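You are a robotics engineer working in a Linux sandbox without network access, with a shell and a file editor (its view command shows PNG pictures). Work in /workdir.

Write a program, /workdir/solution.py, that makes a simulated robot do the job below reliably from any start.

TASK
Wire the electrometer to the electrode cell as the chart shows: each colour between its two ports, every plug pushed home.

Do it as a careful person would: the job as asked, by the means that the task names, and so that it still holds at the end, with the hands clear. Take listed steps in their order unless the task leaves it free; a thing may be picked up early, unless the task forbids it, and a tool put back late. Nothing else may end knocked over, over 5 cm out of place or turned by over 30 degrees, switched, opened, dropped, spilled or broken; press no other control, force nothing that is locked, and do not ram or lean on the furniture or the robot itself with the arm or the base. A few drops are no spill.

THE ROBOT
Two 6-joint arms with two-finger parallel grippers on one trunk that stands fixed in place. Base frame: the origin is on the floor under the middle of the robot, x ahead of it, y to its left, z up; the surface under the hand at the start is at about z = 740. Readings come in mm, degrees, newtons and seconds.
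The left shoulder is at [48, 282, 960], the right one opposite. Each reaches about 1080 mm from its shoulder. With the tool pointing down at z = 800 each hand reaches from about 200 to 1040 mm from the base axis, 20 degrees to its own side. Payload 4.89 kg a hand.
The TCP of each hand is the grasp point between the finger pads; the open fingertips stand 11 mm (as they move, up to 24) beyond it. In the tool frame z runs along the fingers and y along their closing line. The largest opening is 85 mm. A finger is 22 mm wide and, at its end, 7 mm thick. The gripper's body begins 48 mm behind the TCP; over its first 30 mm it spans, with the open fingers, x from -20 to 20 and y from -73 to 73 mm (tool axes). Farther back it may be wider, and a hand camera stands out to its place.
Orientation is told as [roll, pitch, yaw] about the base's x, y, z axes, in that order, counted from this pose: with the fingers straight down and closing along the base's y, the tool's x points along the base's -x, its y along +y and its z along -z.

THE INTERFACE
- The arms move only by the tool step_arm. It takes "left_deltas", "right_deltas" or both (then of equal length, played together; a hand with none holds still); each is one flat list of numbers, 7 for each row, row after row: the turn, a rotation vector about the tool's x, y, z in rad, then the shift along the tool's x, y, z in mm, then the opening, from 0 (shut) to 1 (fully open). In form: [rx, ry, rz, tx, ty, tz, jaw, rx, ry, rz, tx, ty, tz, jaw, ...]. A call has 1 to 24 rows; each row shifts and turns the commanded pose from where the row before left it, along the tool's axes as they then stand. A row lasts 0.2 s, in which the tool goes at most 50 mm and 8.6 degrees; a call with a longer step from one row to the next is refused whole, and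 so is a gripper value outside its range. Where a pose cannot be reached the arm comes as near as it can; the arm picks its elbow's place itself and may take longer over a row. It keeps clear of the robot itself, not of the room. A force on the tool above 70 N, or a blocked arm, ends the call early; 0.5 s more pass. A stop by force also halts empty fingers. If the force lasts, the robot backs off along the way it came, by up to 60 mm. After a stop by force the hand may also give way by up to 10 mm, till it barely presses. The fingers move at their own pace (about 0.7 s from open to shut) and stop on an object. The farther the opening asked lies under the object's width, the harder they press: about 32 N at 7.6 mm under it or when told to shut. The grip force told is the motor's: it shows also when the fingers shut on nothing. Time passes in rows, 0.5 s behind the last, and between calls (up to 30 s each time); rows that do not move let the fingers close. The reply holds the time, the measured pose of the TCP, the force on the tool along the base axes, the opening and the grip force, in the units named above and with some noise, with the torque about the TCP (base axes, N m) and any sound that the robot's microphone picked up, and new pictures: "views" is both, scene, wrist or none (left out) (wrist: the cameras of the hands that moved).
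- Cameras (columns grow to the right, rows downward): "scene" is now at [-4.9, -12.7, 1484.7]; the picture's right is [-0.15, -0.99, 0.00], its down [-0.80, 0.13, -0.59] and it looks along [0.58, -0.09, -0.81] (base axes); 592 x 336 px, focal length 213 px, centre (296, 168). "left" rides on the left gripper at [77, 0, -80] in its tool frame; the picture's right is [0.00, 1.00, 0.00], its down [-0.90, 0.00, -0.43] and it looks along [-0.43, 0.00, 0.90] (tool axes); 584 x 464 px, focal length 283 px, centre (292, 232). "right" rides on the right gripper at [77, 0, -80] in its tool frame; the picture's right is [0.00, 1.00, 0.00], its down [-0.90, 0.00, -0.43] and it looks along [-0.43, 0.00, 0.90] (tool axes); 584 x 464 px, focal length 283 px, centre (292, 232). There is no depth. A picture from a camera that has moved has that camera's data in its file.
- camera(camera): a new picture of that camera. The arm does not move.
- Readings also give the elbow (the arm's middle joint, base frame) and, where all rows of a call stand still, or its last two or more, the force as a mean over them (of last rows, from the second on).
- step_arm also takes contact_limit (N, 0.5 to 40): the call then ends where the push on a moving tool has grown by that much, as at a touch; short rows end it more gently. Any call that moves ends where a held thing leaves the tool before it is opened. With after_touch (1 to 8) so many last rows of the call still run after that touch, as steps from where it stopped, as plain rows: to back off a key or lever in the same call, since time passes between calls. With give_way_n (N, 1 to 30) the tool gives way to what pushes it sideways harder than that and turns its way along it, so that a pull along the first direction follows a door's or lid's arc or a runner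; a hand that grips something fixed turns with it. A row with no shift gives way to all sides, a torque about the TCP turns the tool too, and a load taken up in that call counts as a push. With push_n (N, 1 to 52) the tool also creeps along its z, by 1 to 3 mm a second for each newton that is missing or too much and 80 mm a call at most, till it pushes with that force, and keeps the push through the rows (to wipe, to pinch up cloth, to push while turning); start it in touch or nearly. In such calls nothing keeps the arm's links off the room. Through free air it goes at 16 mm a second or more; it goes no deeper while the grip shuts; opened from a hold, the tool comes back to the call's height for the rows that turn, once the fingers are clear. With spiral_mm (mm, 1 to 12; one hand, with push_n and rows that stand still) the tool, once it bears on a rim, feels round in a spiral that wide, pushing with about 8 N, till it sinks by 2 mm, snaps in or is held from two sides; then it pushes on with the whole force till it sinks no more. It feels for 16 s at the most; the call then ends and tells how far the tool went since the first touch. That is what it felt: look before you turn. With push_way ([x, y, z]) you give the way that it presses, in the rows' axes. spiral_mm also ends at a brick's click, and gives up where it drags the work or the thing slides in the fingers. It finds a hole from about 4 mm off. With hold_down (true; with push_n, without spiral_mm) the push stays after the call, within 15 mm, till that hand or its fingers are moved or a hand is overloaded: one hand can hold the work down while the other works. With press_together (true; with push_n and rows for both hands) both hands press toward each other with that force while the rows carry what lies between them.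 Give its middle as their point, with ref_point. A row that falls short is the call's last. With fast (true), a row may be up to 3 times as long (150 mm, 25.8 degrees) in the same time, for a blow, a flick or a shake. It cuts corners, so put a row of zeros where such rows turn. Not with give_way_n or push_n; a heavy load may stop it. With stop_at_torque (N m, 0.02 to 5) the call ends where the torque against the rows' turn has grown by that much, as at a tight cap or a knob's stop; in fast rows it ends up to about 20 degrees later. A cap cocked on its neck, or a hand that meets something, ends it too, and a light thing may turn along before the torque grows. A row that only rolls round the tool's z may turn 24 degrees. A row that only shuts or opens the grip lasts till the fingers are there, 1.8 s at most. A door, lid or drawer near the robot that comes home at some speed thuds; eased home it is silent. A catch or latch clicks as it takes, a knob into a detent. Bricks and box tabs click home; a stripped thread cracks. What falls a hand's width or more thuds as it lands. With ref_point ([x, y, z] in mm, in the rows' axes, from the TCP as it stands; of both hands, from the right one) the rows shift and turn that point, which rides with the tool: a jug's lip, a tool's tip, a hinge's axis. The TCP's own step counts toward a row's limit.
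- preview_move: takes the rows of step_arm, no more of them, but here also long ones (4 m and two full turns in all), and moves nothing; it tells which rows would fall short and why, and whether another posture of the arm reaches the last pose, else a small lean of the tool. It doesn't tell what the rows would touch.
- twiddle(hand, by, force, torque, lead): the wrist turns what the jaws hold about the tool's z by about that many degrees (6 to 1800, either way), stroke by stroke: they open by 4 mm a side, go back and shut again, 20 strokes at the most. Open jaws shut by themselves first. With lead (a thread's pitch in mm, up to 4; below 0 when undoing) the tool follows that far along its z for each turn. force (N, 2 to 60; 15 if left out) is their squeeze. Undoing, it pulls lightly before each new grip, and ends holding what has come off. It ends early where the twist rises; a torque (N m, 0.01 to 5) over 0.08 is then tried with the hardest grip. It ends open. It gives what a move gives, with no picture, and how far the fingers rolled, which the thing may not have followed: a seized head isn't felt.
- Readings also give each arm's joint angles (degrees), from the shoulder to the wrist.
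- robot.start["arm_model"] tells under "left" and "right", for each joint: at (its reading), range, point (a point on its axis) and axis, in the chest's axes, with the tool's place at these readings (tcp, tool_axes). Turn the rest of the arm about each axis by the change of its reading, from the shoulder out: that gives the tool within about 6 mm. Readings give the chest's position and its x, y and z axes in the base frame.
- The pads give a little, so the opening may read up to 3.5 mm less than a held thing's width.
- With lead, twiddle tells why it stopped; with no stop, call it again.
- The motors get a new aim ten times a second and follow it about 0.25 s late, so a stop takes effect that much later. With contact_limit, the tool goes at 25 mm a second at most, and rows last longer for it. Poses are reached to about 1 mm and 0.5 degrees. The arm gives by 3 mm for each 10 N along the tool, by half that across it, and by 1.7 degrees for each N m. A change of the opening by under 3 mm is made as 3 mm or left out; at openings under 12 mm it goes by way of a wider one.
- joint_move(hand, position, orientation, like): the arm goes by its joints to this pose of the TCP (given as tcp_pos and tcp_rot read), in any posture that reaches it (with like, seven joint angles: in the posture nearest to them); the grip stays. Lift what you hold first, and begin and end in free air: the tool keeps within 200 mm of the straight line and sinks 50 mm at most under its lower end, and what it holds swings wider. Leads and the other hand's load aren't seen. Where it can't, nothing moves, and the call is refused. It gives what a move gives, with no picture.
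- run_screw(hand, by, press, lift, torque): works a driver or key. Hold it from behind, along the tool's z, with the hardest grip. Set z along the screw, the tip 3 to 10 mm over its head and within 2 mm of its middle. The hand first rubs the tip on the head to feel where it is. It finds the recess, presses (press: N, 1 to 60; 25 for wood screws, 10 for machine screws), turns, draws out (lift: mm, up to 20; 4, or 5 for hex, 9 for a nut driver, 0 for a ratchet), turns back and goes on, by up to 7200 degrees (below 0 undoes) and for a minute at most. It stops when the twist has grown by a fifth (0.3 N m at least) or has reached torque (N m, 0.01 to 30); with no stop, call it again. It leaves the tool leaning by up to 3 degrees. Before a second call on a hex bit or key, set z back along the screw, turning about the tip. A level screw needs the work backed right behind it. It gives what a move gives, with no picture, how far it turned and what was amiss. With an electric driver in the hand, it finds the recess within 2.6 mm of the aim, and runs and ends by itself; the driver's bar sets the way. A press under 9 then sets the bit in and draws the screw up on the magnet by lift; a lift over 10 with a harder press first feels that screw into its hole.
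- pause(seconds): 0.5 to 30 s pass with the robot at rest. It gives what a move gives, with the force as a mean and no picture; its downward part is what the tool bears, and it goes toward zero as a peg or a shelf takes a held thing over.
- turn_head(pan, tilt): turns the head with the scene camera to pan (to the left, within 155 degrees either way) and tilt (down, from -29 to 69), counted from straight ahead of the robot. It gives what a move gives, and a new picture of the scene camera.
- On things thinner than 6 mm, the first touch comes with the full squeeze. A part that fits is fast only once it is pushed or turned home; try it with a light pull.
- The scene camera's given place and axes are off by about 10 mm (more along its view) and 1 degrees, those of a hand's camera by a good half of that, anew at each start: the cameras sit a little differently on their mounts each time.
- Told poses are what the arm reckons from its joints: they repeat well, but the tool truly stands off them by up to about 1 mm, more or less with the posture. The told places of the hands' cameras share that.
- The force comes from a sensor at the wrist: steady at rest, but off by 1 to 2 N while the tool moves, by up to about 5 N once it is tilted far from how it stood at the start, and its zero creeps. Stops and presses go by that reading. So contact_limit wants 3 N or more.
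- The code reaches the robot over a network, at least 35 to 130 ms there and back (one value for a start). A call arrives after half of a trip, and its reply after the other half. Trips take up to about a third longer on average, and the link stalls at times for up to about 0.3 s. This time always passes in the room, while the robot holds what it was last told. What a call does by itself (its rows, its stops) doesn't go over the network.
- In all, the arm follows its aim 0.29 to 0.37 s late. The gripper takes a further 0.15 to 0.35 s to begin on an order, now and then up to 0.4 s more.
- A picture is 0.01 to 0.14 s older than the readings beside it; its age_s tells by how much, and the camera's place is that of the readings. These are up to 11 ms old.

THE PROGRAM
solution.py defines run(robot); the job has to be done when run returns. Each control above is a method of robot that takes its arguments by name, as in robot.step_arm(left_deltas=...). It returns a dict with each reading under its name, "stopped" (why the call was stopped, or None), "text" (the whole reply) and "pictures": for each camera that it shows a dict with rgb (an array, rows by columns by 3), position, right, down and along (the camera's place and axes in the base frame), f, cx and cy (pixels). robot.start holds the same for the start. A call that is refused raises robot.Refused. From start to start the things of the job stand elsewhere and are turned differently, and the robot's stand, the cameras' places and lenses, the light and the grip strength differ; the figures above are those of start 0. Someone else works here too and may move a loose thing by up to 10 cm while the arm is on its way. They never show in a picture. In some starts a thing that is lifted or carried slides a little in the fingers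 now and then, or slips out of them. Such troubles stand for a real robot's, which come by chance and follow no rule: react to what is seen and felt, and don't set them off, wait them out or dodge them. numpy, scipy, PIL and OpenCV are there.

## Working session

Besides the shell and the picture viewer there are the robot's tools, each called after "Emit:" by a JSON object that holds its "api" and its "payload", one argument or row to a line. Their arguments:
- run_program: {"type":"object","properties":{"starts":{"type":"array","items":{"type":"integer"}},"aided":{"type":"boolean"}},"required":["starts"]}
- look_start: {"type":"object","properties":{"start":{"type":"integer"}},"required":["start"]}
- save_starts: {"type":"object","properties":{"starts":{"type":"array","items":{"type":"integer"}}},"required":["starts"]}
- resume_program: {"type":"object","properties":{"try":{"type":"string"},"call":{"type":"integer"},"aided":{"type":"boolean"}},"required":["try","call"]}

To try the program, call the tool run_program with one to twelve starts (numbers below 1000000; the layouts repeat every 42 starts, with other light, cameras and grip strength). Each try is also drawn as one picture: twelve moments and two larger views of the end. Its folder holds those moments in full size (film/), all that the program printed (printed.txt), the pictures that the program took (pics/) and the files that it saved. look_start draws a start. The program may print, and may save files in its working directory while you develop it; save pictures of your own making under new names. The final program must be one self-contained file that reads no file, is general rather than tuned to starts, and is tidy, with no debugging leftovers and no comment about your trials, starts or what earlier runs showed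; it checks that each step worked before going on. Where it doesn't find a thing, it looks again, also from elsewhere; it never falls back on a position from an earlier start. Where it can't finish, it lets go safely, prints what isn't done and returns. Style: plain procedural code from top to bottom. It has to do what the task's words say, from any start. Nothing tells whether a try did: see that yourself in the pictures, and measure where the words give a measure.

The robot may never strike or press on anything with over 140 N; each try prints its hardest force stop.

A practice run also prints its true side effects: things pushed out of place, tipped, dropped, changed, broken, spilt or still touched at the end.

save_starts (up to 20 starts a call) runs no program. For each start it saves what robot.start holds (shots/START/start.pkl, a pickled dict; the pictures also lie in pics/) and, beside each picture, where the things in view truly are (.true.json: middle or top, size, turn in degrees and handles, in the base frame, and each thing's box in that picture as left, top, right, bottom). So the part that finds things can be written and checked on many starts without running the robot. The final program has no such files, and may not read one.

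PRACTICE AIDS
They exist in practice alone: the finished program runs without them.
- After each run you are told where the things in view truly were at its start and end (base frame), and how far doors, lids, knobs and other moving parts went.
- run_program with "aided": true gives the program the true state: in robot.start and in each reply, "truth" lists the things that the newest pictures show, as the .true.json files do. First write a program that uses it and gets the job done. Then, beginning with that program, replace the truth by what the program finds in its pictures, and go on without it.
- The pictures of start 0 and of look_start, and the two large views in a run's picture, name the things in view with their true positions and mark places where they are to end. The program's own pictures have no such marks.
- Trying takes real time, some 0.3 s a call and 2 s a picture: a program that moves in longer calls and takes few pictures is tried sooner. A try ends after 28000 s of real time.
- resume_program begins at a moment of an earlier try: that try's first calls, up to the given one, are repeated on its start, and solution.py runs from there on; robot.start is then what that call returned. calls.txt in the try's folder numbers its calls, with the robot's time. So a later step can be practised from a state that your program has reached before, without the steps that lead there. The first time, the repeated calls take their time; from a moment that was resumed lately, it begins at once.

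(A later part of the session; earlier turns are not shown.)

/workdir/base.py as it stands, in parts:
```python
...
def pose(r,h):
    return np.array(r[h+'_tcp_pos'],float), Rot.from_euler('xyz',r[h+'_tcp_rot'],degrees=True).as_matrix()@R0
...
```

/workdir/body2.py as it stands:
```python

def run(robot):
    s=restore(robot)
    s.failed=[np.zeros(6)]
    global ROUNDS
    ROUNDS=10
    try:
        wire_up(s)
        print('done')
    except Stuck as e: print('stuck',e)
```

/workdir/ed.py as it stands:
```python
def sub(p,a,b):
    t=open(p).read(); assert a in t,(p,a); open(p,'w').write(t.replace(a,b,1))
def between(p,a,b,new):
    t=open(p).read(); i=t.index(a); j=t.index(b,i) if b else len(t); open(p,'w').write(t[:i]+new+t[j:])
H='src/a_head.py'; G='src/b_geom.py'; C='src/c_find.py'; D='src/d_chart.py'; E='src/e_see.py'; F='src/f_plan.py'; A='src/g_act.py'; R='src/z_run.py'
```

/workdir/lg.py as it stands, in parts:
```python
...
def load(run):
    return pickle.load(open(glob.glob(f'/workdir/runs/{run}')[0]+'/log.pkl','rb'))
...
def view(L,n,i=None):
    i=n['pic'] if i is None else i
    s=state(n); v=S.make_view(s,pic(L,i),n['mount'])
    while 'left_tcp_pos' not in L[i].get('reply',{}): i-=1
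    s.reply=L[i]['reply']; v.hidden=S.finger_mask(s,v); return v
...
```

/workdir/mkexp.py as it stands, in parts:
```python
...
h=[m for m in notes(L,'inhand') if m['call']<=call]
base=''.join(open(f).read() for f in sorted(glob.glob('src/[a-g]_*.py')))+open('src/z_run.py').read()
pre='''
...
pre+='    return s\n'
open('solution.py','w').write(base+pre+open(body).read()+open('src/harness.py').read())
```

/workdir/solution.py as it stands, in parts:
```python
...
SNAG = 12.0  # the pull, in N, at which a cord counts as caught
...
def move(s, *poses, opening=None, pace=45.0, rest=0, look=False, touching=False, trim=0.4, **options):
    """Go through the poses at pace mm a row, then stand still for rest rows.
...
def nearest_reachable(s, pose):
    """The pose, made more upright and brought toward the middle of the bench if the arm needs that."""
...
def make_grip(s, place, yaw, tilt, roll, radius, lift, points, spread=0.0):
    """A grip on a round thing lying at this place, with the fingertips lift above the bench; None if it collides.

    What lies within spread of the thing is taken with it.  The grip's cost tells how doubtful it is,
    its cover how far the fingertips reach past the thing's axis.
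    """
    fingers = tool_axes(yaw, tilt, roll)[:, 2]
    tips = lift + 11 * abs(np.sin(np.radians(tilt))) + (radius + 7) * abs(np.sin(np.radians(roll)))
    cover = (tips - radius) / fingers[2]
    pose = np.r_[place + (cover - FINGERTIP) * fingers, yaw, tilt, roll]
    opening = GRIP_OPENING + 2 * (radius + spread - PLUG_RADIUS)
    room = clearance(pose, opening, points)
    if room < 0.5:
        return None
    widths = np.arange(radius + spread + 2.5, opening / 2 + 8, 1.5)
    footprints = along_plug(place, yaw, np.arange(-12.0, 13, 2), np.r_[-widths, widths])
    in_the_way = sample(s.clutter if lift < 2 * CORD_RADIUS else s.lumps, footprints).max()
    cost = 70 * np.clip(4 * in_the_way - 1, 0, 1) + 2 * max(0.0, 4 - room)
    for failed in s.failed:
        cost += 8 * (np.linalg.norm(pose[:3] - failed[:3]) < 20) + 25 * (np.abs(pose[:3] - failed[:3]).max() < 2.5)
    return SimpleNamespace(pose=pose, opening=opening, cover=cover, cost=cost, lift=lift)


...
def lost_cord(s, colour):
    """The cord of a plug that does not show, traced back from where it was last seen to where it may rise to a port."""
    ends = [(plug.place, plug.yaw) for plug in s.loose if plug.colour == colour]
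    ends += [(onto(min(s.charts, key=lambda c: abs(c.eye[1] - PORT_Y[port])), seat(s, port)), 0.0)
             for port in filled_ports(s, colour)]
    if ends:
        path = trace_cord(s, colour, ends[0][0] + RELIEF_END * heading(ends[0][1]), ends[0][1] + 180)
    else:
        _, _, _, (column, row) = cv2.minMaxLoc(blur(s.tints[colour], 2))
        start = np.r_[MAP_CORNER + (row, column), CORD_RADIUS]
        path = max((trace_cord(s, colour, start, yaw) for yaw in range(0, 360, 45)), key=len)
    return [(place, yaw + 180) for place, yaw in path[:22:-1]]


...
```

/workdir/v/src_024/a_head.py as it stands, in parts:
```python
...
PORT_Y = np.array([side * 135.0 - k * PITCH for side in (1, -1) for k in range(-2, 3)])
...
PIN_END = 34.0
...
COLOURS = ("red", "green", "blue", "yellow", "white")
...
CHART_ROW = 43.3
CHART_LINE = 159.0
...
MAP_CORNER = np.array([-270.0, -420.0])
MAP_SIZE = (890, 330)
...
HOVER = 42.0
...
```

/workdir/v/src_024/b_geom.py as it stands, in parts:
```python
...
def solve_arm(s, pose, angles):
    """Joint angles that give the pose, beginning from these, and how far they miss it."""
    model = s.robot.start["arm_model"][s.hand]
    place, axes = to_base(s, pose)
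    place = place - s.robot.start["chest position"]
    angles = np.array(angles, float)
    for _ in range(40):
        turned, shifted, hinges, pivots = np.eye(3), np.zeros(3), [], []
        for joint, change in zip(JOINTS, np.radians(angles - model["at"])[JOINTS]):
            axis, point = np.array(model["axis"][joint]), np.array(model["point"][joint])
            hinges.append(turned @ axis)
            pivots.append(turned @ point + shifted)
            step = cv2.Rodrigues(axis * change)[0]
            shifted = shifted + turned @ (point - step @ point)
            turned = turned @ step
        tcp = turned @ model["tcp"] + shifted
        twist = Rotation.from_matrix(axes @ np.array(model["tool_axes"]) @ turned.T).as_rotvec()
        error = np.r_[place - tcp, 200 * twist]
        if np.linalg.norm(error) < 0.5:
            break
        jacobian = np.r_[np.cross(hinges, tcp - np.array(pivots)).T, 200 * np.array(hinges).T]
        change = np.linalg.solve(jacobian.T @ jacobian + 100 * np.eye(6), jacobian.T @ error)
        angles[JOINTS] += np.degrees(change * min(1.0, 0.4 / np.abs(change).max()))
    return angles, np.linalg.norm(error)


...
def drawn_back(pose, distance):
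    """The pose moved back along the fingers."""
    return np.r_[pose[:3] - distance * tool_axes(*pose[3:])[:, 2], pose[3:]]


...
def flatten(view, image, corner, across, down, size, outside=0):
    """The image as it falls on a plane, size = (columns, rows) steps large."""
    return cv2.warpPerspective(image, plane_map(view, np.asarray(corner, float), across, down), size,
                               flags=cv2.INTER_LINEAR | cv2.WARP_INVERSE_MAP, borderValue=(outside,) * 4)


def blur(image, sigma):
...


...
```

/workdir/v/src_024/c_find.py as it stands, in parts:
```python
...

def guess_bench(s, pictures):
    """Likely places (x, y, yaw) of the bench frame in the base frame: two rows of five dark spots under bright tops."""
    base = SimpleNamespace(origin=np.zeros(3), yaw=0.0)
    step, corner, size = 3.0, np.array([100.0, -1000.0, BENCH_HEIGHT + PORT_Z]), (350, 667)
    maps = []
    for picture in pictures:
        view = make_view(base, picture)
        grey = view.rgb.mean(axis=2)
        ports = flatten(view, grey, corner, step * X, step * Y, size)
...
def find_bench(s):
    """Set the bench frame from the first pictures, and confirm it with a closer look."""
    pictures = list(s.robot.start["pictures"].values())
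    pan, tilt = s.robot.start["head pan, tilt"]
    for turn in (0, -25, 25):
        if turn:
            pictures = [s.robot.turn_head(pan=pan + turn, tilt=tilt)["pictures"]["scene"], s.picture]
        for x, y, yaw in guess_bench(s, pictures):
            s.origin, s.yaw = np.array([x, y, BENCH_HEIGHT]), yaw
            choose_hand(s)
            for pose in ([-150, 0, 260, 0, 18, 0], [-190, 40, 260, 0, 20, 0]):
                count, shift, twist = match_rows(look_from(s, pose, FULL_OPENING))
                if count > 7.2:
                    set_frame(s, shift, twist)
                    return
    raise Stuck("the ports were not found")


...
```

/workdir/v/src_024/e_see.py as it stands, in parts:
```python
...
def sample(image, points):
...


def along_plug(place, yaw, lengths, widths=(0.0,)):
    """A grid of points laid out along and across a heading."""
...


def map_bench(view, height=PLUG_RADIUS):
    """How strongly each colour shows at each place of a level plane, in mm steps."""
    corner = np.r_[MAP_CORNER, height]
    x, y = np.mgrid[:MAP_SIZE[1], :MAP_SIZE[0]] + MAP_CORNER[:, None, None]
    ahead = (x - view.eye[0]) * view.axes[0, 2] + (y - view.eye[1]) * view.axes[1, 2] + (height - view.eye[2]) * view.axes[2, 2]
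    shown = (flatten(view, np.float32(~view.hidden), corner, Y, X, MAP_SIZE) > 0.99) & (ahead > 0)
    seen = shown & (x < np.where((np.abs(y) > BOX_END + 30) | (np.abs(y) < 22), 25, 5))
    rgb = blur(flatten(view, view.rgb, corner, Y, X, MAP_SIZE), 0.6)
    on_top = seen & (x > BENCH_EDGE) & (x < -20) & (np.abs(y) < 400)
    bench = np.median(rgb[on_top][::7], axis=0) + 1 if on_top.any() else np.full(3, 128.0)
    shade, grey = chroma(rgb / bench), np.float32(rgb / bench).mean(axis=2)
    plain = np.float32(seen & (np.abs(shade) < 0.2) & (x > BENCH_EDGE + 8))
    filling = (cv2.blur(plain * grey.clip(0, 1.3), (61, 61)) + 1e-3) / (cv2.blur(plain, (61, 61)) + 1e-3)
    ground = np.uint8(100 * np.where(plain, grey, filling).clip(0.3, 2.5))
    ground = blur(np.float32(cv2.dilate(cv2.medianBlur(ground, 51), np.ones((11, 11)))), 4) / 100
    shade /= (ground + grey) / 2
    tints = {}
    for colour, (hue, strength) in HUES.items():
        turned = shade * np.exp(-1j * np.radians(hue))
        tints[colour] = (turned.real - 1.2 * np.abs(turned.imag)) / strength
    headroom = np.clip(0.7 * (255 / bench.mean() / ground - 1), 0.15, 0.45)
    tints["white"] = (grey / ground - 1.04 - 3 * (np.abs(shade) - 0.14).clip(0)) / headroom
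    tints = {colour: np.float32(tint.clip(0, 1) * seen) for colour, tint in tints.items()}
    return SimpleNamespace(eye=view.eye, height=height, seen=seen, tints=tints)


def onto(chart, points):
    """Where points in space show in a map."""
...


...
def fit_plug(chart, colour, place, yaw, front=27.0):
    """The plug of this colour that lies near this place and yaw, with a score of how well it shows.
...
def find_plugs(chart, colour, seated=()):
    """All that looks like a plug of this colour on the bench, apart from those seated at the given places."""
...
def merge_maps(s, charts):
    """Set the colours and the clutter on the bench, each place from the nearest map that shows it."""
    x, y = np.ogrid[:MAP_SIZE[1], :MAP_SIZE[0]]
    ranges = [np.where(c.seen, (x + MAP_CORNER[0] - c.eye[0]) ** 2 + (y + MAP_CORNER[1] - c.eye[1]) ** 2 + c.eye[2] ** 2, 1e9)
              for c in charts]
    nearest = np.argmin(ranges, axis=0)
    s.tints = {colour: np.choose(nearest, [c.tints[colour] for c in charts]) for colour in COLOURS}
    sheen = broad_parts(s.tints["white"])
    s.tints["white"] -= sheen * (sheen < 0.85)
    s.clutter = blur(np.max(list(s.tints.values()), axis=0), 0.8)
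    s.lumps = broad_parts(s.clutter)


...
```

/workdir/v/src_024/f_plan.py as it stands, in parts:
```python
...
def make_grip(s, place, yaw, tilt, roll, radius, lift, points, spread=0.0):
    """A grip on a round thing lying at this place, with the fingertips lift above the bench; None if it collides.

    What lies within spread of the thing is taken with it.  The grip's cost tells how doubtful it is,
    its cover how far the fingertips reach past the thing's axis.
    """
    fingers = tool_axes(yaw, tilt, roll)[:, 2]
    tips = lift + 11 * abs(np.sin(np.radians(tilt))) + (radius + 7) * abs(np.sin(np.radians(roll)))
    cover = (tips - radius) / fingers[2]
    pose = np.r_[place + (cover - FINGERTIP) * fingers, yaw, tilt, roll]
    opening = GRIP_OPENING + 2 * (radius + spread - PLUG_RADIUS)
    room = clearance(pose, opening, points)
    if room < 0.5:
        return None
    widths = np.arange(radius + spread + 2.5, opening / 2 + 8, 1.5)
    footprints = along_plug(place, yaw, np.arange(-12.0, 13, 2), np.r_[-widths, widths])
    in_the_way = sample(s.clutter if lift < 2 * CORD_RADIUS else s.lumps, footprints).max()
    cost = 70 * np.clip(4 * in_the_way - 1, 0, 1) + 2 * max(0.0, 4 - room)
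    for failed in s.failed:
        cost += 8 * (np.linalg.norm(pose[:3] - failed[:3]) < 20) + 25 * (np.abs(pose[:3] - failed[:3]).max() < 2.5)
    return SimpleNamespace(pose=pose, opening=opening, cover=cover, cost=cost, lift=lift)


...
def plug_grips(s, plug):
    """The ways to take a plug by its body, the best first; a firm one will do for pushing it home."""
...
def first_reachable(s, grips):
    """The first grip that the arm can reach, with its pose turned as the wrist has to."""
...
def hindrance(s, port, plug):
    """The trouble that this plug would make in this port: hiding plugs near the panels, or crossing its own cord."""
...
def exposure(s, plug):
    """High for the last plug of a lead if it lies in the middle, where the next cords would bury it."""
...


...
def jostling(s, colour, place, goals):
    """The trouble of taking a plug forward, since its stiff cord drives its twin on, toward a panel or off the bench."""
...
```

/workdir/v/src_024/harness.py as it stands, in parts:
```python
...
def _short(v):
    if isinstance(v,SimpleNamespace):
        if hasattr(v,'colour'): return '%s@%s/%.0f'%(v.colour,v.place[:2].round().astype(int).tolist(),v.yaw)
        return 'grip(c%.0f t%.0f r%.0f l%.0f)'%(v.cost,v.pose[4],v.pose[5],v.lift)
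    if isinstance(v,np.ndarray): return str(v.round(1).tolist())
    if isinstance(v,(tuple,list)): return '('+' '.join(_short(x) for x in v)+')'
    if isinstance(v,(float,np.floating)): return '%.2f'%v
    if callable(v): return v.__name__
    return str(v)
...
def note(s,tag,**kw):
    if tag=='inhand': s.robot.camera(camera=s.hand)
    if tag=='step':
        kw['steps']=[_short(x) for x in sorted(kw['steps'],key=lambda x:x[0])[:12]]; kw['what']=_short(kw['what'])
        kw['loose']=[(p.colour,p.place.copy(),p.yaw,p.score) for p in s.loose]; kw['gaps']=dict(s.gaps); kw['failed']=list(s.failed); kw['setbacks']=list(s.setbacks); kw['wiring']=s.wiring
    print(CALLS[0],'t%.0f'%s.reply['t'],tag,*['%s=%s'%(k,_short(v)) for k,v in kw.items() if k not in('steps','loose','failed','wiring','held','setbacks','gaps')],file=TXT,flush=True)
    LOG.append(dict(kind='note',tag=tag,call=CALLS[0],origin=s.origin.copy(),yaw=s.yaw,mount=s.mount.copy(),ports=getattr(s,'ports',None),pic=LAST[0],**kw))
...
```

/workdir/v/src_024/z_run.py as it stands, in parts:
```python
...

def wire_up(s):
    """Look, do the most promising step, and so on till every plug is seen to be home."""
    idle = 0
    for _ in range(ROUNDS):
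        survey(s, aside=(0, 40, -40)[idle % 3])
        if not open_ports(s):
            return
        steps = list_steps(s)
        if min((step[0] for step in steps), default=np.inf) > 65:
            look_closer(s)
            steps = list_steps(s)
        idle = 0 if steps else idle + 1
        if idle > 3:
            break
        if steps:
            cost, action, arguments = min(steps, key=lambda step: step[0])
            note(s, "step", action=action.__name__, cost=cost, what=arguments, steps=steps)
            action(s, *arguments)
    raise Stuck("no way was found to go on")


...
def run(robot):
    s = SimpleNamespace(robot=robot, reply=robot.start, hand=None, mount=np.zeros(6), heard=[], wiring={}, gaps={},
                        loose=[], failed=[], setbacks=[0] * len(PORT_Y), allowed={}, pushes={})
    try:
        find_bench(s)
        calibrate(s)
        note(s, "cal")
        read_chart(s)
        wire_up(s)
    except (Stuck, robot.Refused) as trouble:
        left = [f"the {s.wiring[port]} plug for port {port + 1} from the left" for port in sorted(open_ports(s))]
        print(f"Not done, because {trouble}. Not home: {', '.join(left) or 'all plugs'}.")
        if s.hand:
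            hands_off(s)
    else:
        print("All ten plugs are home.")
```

```bash
cd /workdir && python3 - <<'E'
from ed import *
import re,glob
for f in glob.glob('src/[a-gz]_*.py'):
    t=open(f).read()
    t=t.replace('s.failed','s.tried').replace('for failed in','for tried in').replace('failed[:3]','tried[:3]').replace('failed=[]','tried=[]')
    open(f,'w').write(t)
sub('src/harness.py',"kw['failed']=list(s.failed)","kw['failed']=list(s.tried)")
for f in ('mkexp.py','body2.py','t27.py'):
    t=open(f).read().replace('s.failed','s.tried').replace('failed=[]','tried=[]'); open(f,'w').write(t)
sub(R,'''        wire_up(s)
''','''        wire_up(s)
        move(s, nearest_reachable(s, np.r_[s.pose[0], 0, s.pose[2:]]), contact_limit=SNAG)
''')
E
cat > final.py <<'E'
import glob,re,ast
t=''.join(open(f).read() for f in sorted(glob.glob('src/[a-g]_*.py'))+['src/z_run.py'])
t=''.join(l for l in t.splitlines(True) if not l.strip().startswith('note('))
t=re.sub(r'\n{4,}','\n\n\n',t).rstrip('\n')+'\n'
open('solution.py','w').write(t)
tree=ast.parse(t)
loads={n.id for n in ast.walk(tree) if isinstance(n,ast.Name) and isinstance(n.ctx,ast.Load)}
top=set()
for n in tree.body:
    if isinstance(n,(ast.FunctionDef,ast.ClassDef)): top.add(n.name)
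    elif isinstance(n,ast.Assign): top|={x.id for tg in n.targets for x in ast.walk(tg) if isinstance(x,ast.Name)}
    elif isinstance(n,(ast.Import,ast.ImportFrom)): top|={(a.asname or a.name) for a in n.names}
print('unused top:',top-loads-{'run'})
import builtins
for n in tree.body:
    if isinstance(n,ast.FunctionDef):
        st={x.id for x in ast.walk(n) if isinstance(x,ast.Name) and isinstance(x.ctx,ast.Store)}|{a.arg for x in ast.walk(n) if isinstance(x,ast.arguments) for a in x.args+([x.vararg] if x.vararg else [])+([x.kwarg] if x.kwarg else [])+x.kwonlyargs}|{x.name for x in ast.walk(n) if isinstance(x,(ast.FunctionDef,ast.ExceptHandler)) and x is not n}
        ld={x.id for x in ast.walk(n) if isinstance(x,ast.Name) and isinstance(x.ctx,ast.Load)}
        if st-ld-{'_'}: print(n.name,'unused',st-ld-{'_'})
        if ld-st-top-set(dir(builtins)): print(n.name,'UNDEFINED',ld-st-top-set(dir(builtins)))
        if st&top: print(n.name,'shadows',st&top)
at=[x for x in ast.walk(tree) if isinstance(x,ast.Attribute)]
kw={k.arg for x in ast.walk(tree) if isinstance(x,ast.Call) and getattr(x.func,'id','')=='SimpleNamespace' for k in x.keywords}
print('attrs never read:',({x.attr for x in at if isinstance(x.ctx,ast.Store)}|kw)-{x.attr for x in at if isinstance(x.ctx,ast.Load)})
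print(len(t.splitlines()),'lines; longest',max(map(len,t.splitlines())),'; over 120:',sum(len(l)>120 for l in t.splitlines()))
E
python3 final.py; awk 'length>120 {print FILENAME":"FNR": "$0}' src/[a-gz]_*.py | grep -v "note("
```

```text
unused top: set()
solve_arm shadows {'shifted'}
guess_bench unused {'s'}
map_bench shadows {'ahead'}
wire_up unused {'cost'}
attrs never read: {'lift'}
1392 lines; longest 130 ; over 120: 19
src/b_geom.py:298:             rays = map_coordinates(level, [middle[1] + np.sin(angles) * radii, middle[0] + np.cos(angles) * radii], order=1)
src/c_find.py:14:         maps.append((spots, np.log(blur(flatten(view, grey, corner + 40 * Z, step * X, step * Y, size), 5 / step) + 15)))
src/d_chart.py:15:     grid = np.array([(across, down * CHART_ROW) for down in range(-2, 3) for across in (-CHART_LINE / 2, CHART_LINE / 2)])
src/d_chart.py:54:         scores.append([max(cv2.matchTemplate(size, label, cv2.TM_CCOEFF_NORMED).max() for size in sizes) for label in labels])
src/d_chart.py:77:                                            s.ports[5 * side:5 * side + 5]), 0.25) for side, outward in enumerate((1, -1))]
src/d_chart.py:79:             s.wiring = {5 * side + port: COLOURS[colour] for side in (0, 1) for port, colour in zip(ports[side], colours)}
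src/e_see.py:22:     ahead = (x - view.eye[0]) * view.axes[0, 2] + (y - view.eye[1]) * view.axes[1, 2] + (height - view.eye[2]) * view.axes[2, 2]
src/e_see.py:75:         points = onto(chart, along_plug(plug.place, plug.yaw, np.arange(-27.0, front), np.arange(-13.0, 14))).reshape(-1, 3)
src/e_see.py:122:         plug = fit_plug(chart, colour, np.r_[MAP_CORNER + (row + down - 14, column + across - 14), chart.height], 10.0 * turn)
src/e_see.py:138:     ranges = [np.where(c.seen, (x + MAP_CORNER[0] - c.eye[0]) ** 2 + (y + MAP_CORNER[1] - c.eye[1]) ** 2 + c.eye[2] ** 2, 1e9)
src/e_see.py:187:         sightings = [plug for chart in s.charts for plug in find_plugs(chart, colour, seated)] if len(seated) < 2 else []
src/f_plan.py:143:     """The trouble of taking a plug forward, since its stiff cord drives its twin on, toward a panel or off the bench."""
src/f_plan.py:154:     """A clear place, no nearer than least to this one, and one of the yaws for a plug held handle mm behind its middle."""
src/f_plan.py:216:             trouble = hindrance(s, port, plug) + jostling(s, plug.colour, plug.place, s.ports[port]) + 8 * s.setbacks[port]
src/f_plan.py:218:         cost = max(cost, 0) + 20 * any(twin.colour == plug.colour and twin.place[0] > max(plug.place[0], -75) for twin in s.loose)
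src/g_act.py:5:     down = move(s, drawn_back(grip.pose, HOVER), grip.pose, opening=grip.opening, pace=6, touching=True, contact_limit=10)
src/g_act.py:44:         better = first_reachable(s, sorted(plug_grips(s, plug), key=lambda other: other.cost - 25 * (firm and other.firm)))
src/g_act.py:55:     over_pin = sample(s.clutter, along_plug(plug.place, plug.yaw, np.arange(23.0, PIN_END, 2), [-5, 5])).max(axis=0).min() > 0.45
src/g_act.py:304:     goal = max((other for other in s.wiring if s.wiring[other] == s.wiring[port]), key=lambda other: -top[1] * PORT_Y[other])
```

```bash
cd /workdir && python3 - <<'E'
from ed import *
# names that shadow functions, and leftovers
sub(G,'turned, shifted, hinges, pivots = np.eye(3)','turned, moved, hinges, pivots = np.eye(3)')
sub(G,'pivots.append(turned @ point + shifted)','pivots.append(turned @ point + moved)')
sub(G,'shifted = shifted + turned @ (point - step @ point)','moved = moved + turned @ (point - step @ point)')
sub(G,'tcp = turned @ model["tcp"] + shifted','tcp = turned @ model["tcp"] + moved')
sub(C,'def guess_bench(s, pictures):','def guess_bench(pictures):')
sub(C,'in guess_bench(s, pictures):','in guess_bench(pictures):')
sub(F,'cover=cover, cost=cost, lift=lift)','cover=cover, cost=cost)')
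sub('src/harness.py',"'grip(c%.0f t%.0f r%.0f l%.0f)'%(v.cost,v.pose[4],v.pose[5],v.lift)","'grip(c%.0f t%.0f r%.0f)'%(v.cost,v.pose[4],v.pose[5])")
sub(R,'cost, action, arguments = min(','_, action, arguments = min(')
sub(R,'cost=cost, what','cost=_, what')
# long lines
sub(G,'''            rays = map_coordinates(level, [middle[1] + np.sin(angles) * radii, middle[0] + np.cos(angles) * radii], order=1)
''','''            spokes = [middle[1] + np.sin(angles) * radii, middle[0] + np.cos(angles) * radii]
            rays = map_coordinates(level, spokes, order=1)
''')
sub(C,'''        maps.append((spots, np.log(blur(flatten(view, grey, corner + 40 * Z, step * X, step * Y, size), 5 / step) + 15)))
''','''        tops = flatten(view, grey, corner + 40 * Z, step * X, step * Y, size)
        maps.append((spots, np.log(blur(tops, 5 / step) + 15)))
''')
sub(D,'''    grid = np.array([(across, down * CHART_ROW) for down in range(-2, 3) for across in (-CHART_LINE / 2, CHART_LINE / 2)])
''','''    grid = np.array([(end * CHART_LINE / 2, line * CHART_ROW) for line in range(-2, 3) for end in (-1, 1)])
''')
sub(D,'''        scores.append([max(cv2.matchTemplate(size, label, cv2.TM_CCOEFF_NORMED).max() for size in sizes) for label in labels])
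''','''        scores.append([max(cv2.matchTemplate(size, label, cv2.TM_CCOEFF_NORMED).max() for size in sizes)
                       for label in labels])
''')
sub(D,'''                                           s.ports[5 * side:5 * side + 5]), 0.25) for side, outward in enumerate((1, -1))]
''','''                                           s.ports[5 * side:5 * side + 5]), 0.25)
                 for side, outward in enumerate((1, -1))]
''')
sub(D,'''            s.wiring = {5 * side + port: COLOURS[colour] for side in (0, 1) for port, colour in zip(ports[side], colours)}
''','''            s.wiring = {5 * side + port: COLOURS[colour]
                        for side in (0, 1) for port, colour in zip(ports[side], colours)}
''')
sub(E,'''    ahead = (x - view.eye[0]) * view.axes[0, 2] + (y - view.eye[1]) * view.axes[1, 2] + (height - view.eye[2]) * view.axes[2, 2]
''','''    depth = sum((value - eye) * along for value, eye, along in zip((x, y, height), view.eye, view.axes[:, 2]))
''')
sub(E,'> 0.99) & (ahead > 0)','> 0.99) & (depth > 0)')
sub(E,'''        points = onto(chart, along_plug(plug.place, plug.yaw, np.arange(-27.0, front), np.arange(-13.0, 14))).reshape(-1, 3)
''','''        patch = along_plug(plug.place, plug.yaw, np.arange(-27.0, front), np.arange(-13.0, 14))
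        points = onto(chart, patch).reshape(-1, 3)
''')
sub(E,'''        plug = fit_plug(chart, colour, np.r_[MAP_CORNER + (row + down - 14, column + across - 14), chart.height], 10.0 * turn)
''','''        place = np.r_[MAP_CORNER + (row + down - 14, column + across - 14), chart.height]
        plug = fit_plug(chart, colour, place, 10.0 * turn)
''')
sub(E,'''    x, y = np.ogrid[:MAP_SIZE[1], :MAP_SIZE[0]]
    ranges = [np.where(c.seen, (x + MAP_CORNER[0] - c.eye[0]) ** 2 + (y + MAP_CORNER[1] - c.eye[1]) ** 2 + c.eye[2] ** 2, 1e9)
              for c in charts]
''','''    x, y = np.mgrid[:MAP_SIZE[1], :MAP_SIZE[0]] + MAP_CORNER[:, None, None]
    ranges = [np.where(c.seen, (x - c.eye[0]) ** 2 + (y - c.eye[1]) ** 2 + c.eye[2] ** 2, 1e9) for c in charts]
''')
sub(E,'''        sightings = [plug for chart in s.charts for plug in find_plugs(chart, colour, seated)] if len(seated) < 2 else []
''','''        if len(seated) == 2:
            continue
        sightings = [plug for chart in s.charts for plug in find_plugs(chart, colour, seated)]
''')
sub(F,'"""The trouble of taking a plug forward, since its stiff cord drives its twin on, toward a panel or off the bench."""','"""The trouble of moving a plug, whose stiff cord drives its twin on, toward a panel or off the bench."""')
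sub(F,'"""A clear place, no nearer than least to this one, and one of the yaws for a plug held handle mm behind its middle."""','"""A clear place, least mm or more from this one, and one of the yaws for a plug held handle mm behind it."""')
sub(F,'''            trouble = hindrance(s, port, plug) + jostling(s, plug.colour, plug.place, s.ports[port]) + 8 * s.setbacks[port]
            steps.append((cost + firm.cost + trouble, move_plug, (plug, firm, port)))
''','''            trouble = hindrance(s, port, plug) + jostling(s, plug.colour, plug.place, s.ports[port])
            steps.append((cost + firm.cost + trouble + 8 * s.setbacks[port], move_plug, (plug, firm, port)))
''')
sub(F,'''        cost = max(cost, 0) + 20 * any(twin.colour == plug.colour and twin.place[0] > max(plug.place[0], -75) for twin in s.loose)
        cost -= exposure(s, plug)
''','''        twin_first = any(twin.colour == plug.colour and twin.place[0] > max(plug.place[0], -75) for twin in s.loose)
        cost = max(cost, 0) + 20 * twin_first - exposure(s, plug)
''')
sub(A,'''    down = move(s, drawn_back(grip.pose, HOVER), grip.pose, opening=grip.opening, pace=6, touching=True, contact_limit=10)
''','''    above = drawn_back(grip.pose, HOVER)
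    down = move(s, above, grip.pose, opening=grip.opening, pace=6, touching=True, contact_limit=10)
''')
sub(A,'''        better = first_reachable(s, sorted(plug_grips(s, plug), key=lambda other: other.cost - 25 * (firm and other.firm)))
''','''        grips = sorted(plug_grips(s, plug), key=lambda other: other.cost - 25 * (firm and other.firm))
        better = first_reachable(s, grips)
''')
sub(A,'''    over_pin = sample(s.clutter, along_plug(plug.place, plug.yaw, np.arange(23.0, PIN_END, 2), [-5, 5])).max(axis=0).min() > 0.45
''','''    beside_pin = along_plug(plug.place, plug.yaw, np.arange(23.0, PIN_END, 2), [-5, 5])
    over_pin = sample(s.clutter, beside_pin).max(axis=0).min() > 0.45
''')
sub(A,'''    goal = max((other for other in s.wiring if s.wiring[other] == s.wiring[port]), key=lambda other: -top[1] * PORT_Y[other])
''','''    pair = [other for other in s.wiring if s.wiring[other] == s.wiring[port]]
    goal = max(pair, key=lambda other: abs(PORT_Y[other] - top[1]))
''')
E
# the bench maps are called maps, so that "chart" always means the wiring chart
sed -i -E 's/\bs\.charts\b/s.maps/g; s/\bcharts\b/maps/g; s/\bchart\b/plan/g' src/e_see.py src/f_plan.py src/g_act.py
grep -n "plan" src/e_see.py src/f_plan.py src/g_act.py | head -5
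sed -i -E 's/\bplan\b/bench_map/g' src/e_see.py src/f_plan.py src/g_act.py
python3 final.py;  awk 'length>120 {print FILENAME":"FNR": "$0}' src/[a-gz]_*.py | grep -v "note("
```

```text
src/e_see.py:19:    """How strongly each colour shows at each place of a level plane, in mm steps."""
src/e_see.py:44:def onto(plan, points):
src/e_see.py:46:    return plan.eye + (points - plan.eye) * (plan.height - plan.eye[2]) / (points[..., 2:] - plan.eye[2])
src/e_see.py:49:def plug_outline(plan, place, yaw, points):
src/e_see.py:55:        rims = onto(plan, np.vstack([place + length * heading(yaw) + radius * circle for length, radius in part]))
unused top: set()
attrs never read: set()
1404 lines; longest 130 ; over 120: 2
src/e_see.py:46:     return bench_map.eye + (points - bench_map.eye) * (bench_map.height - bench_map.eye[2]) / (points[..., 2:] - bench_map.eye[2])
src/e_see.py:192:         for plug in sorted(sightings, key=lambda p: np.linalg.norm(p.place - p.bench_map.eye) / 500 - min(p.score, 0.9)):
```

```bash
cd /workdir && python3 - <<'E'
from ed import *
sub(E,'''    return bench_map.eye + (points - bench_map.eye) * (bench_map.height - bench_map.eye[2]) / (points[..., 2:] - bench_map.eye[2])
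''','''    eye = bench_map.eye
    return eye + (points - eye) * (bench_map.height - eye[2]) / (points[..., 2:] - eye[2])
''')
sub(E,'score=0.0, bench_map=bench_map)','score=0.0, eye=bench_map.eye)')
sub(E,'p.place - p.bench_map.eye','p.place - p.eye')
sub(E,'''    ranges = [np.where(c.seen, (x - c.eye[0]) ** 2 + (y - c.eye[1]) ** 2 + c.eye[2] ** 2, 1e9) for c in maps]''','''    ranges = [np.where(m.seen, (x - m.eye[0]) ** 2 + (y - m.eye[1]) ** 2 + m.eye[2] ** 2, 1e9) for m in maps]''')
sub(E,'[c.tints[colour] for c in maps]','[m.tints[colour] for m in maps]')
sub(F,'key=lambda c: abs(c.eye[1] - PORT_Y[port])','key=lambda m: abs(m.eye[1] - PORT_Y[port])')
sub(E,'key=lambda bench_map: abs(bench_map.eye[1] - PORT_Y[port])','key=lambda m: abs(m.eye[1] - PORT_Y[port])')
E
# offline check that the tidied code plans as before: replay the logged replies of a practice try
cat > replay.py <<'E'
import sys,pickle,cv2,numpy as np,importlib.util
spec=importlib.util.spec_from_file_location('sol','/workdir/solution.py'); S=importlib.util.module_from_spec(spec); spec.loader.exec_module(S)
class Done(Exception): pass
class Replay:
    class Refused(Exception): pass
    def __init__(self,run):
        L=pickle.load(open(f'/workdir/runs/{run}/log.pkl','rb'))
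        self.start=self.full(L[0]['reply']); self.calls=[e for e in L if e['kind']=='call']; self.k=0; self.worst=0
    def full(self,r):
        r=dict(r); r.pop('truth',None)
        if r.get('pictures'): r['pictures']={k:{**v,'rgb':cv2.imdecode(v['rgb'],1)} for k,v in r['pictures'].items()}
        return r
    def __getattr__(self,name):
        def call(**kw):
            while self.k<len(self.calls) and self.calls[self.k]['name']=='camera' and name!='camera': self.k+=1
            if self.k>=len(self.calls): raise Done('one more call after the log: %s'%name)
            e=self.calls[self.k]; self.k+=1
            assert e['name']==name and set(e['args'])==set(kw),(self.k,e['args'].keys(),kw.keys())
            for a in kw:
                if a.endswith('deltas'):
                    assert len(kw[a])==len(e['args'][a]),self.k
                    self.worst=max(self.worst,np.abs(np.array(kw[a])-e['args'][a]).max())
            return self.full(e['reply'])
        return call
for run in sys.argv[1:]:
    r=Replay(run)
    try: S.run(r)
    except Done as d: print(run,d,'| calls',r.k,'largest difference',r.worst)
E
python3 final.py; for r in 024_start97 024_start58 024_start44; do python3 replay.py $r 2>&1 | tail -2 & done; wait
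```

```text
unused top: set()
attrs never read: set()
1405 lines; longest 120 ; over 120: 0
024_start44 one more call after the log: step_arm | calls 239 largest difference 0
024_start97 one more call after the log: step_arm | calls 251 largest difference 0
024_start58 one more call after the log: step_arm | calls 327 largest difference 0
```

```bash
cd /workdir && cp solution.py v/final_1.py && cp -r src v/src_final1 && grep -n -E "note\(|truth|pickle|open\(|print\(" solution.py
```

```text
1401:        print(f"Not done, because {trouble}. Not home: {', '.join(left) or 'all plugs'}.")
1405:        print("All ten plugs are home.")
```

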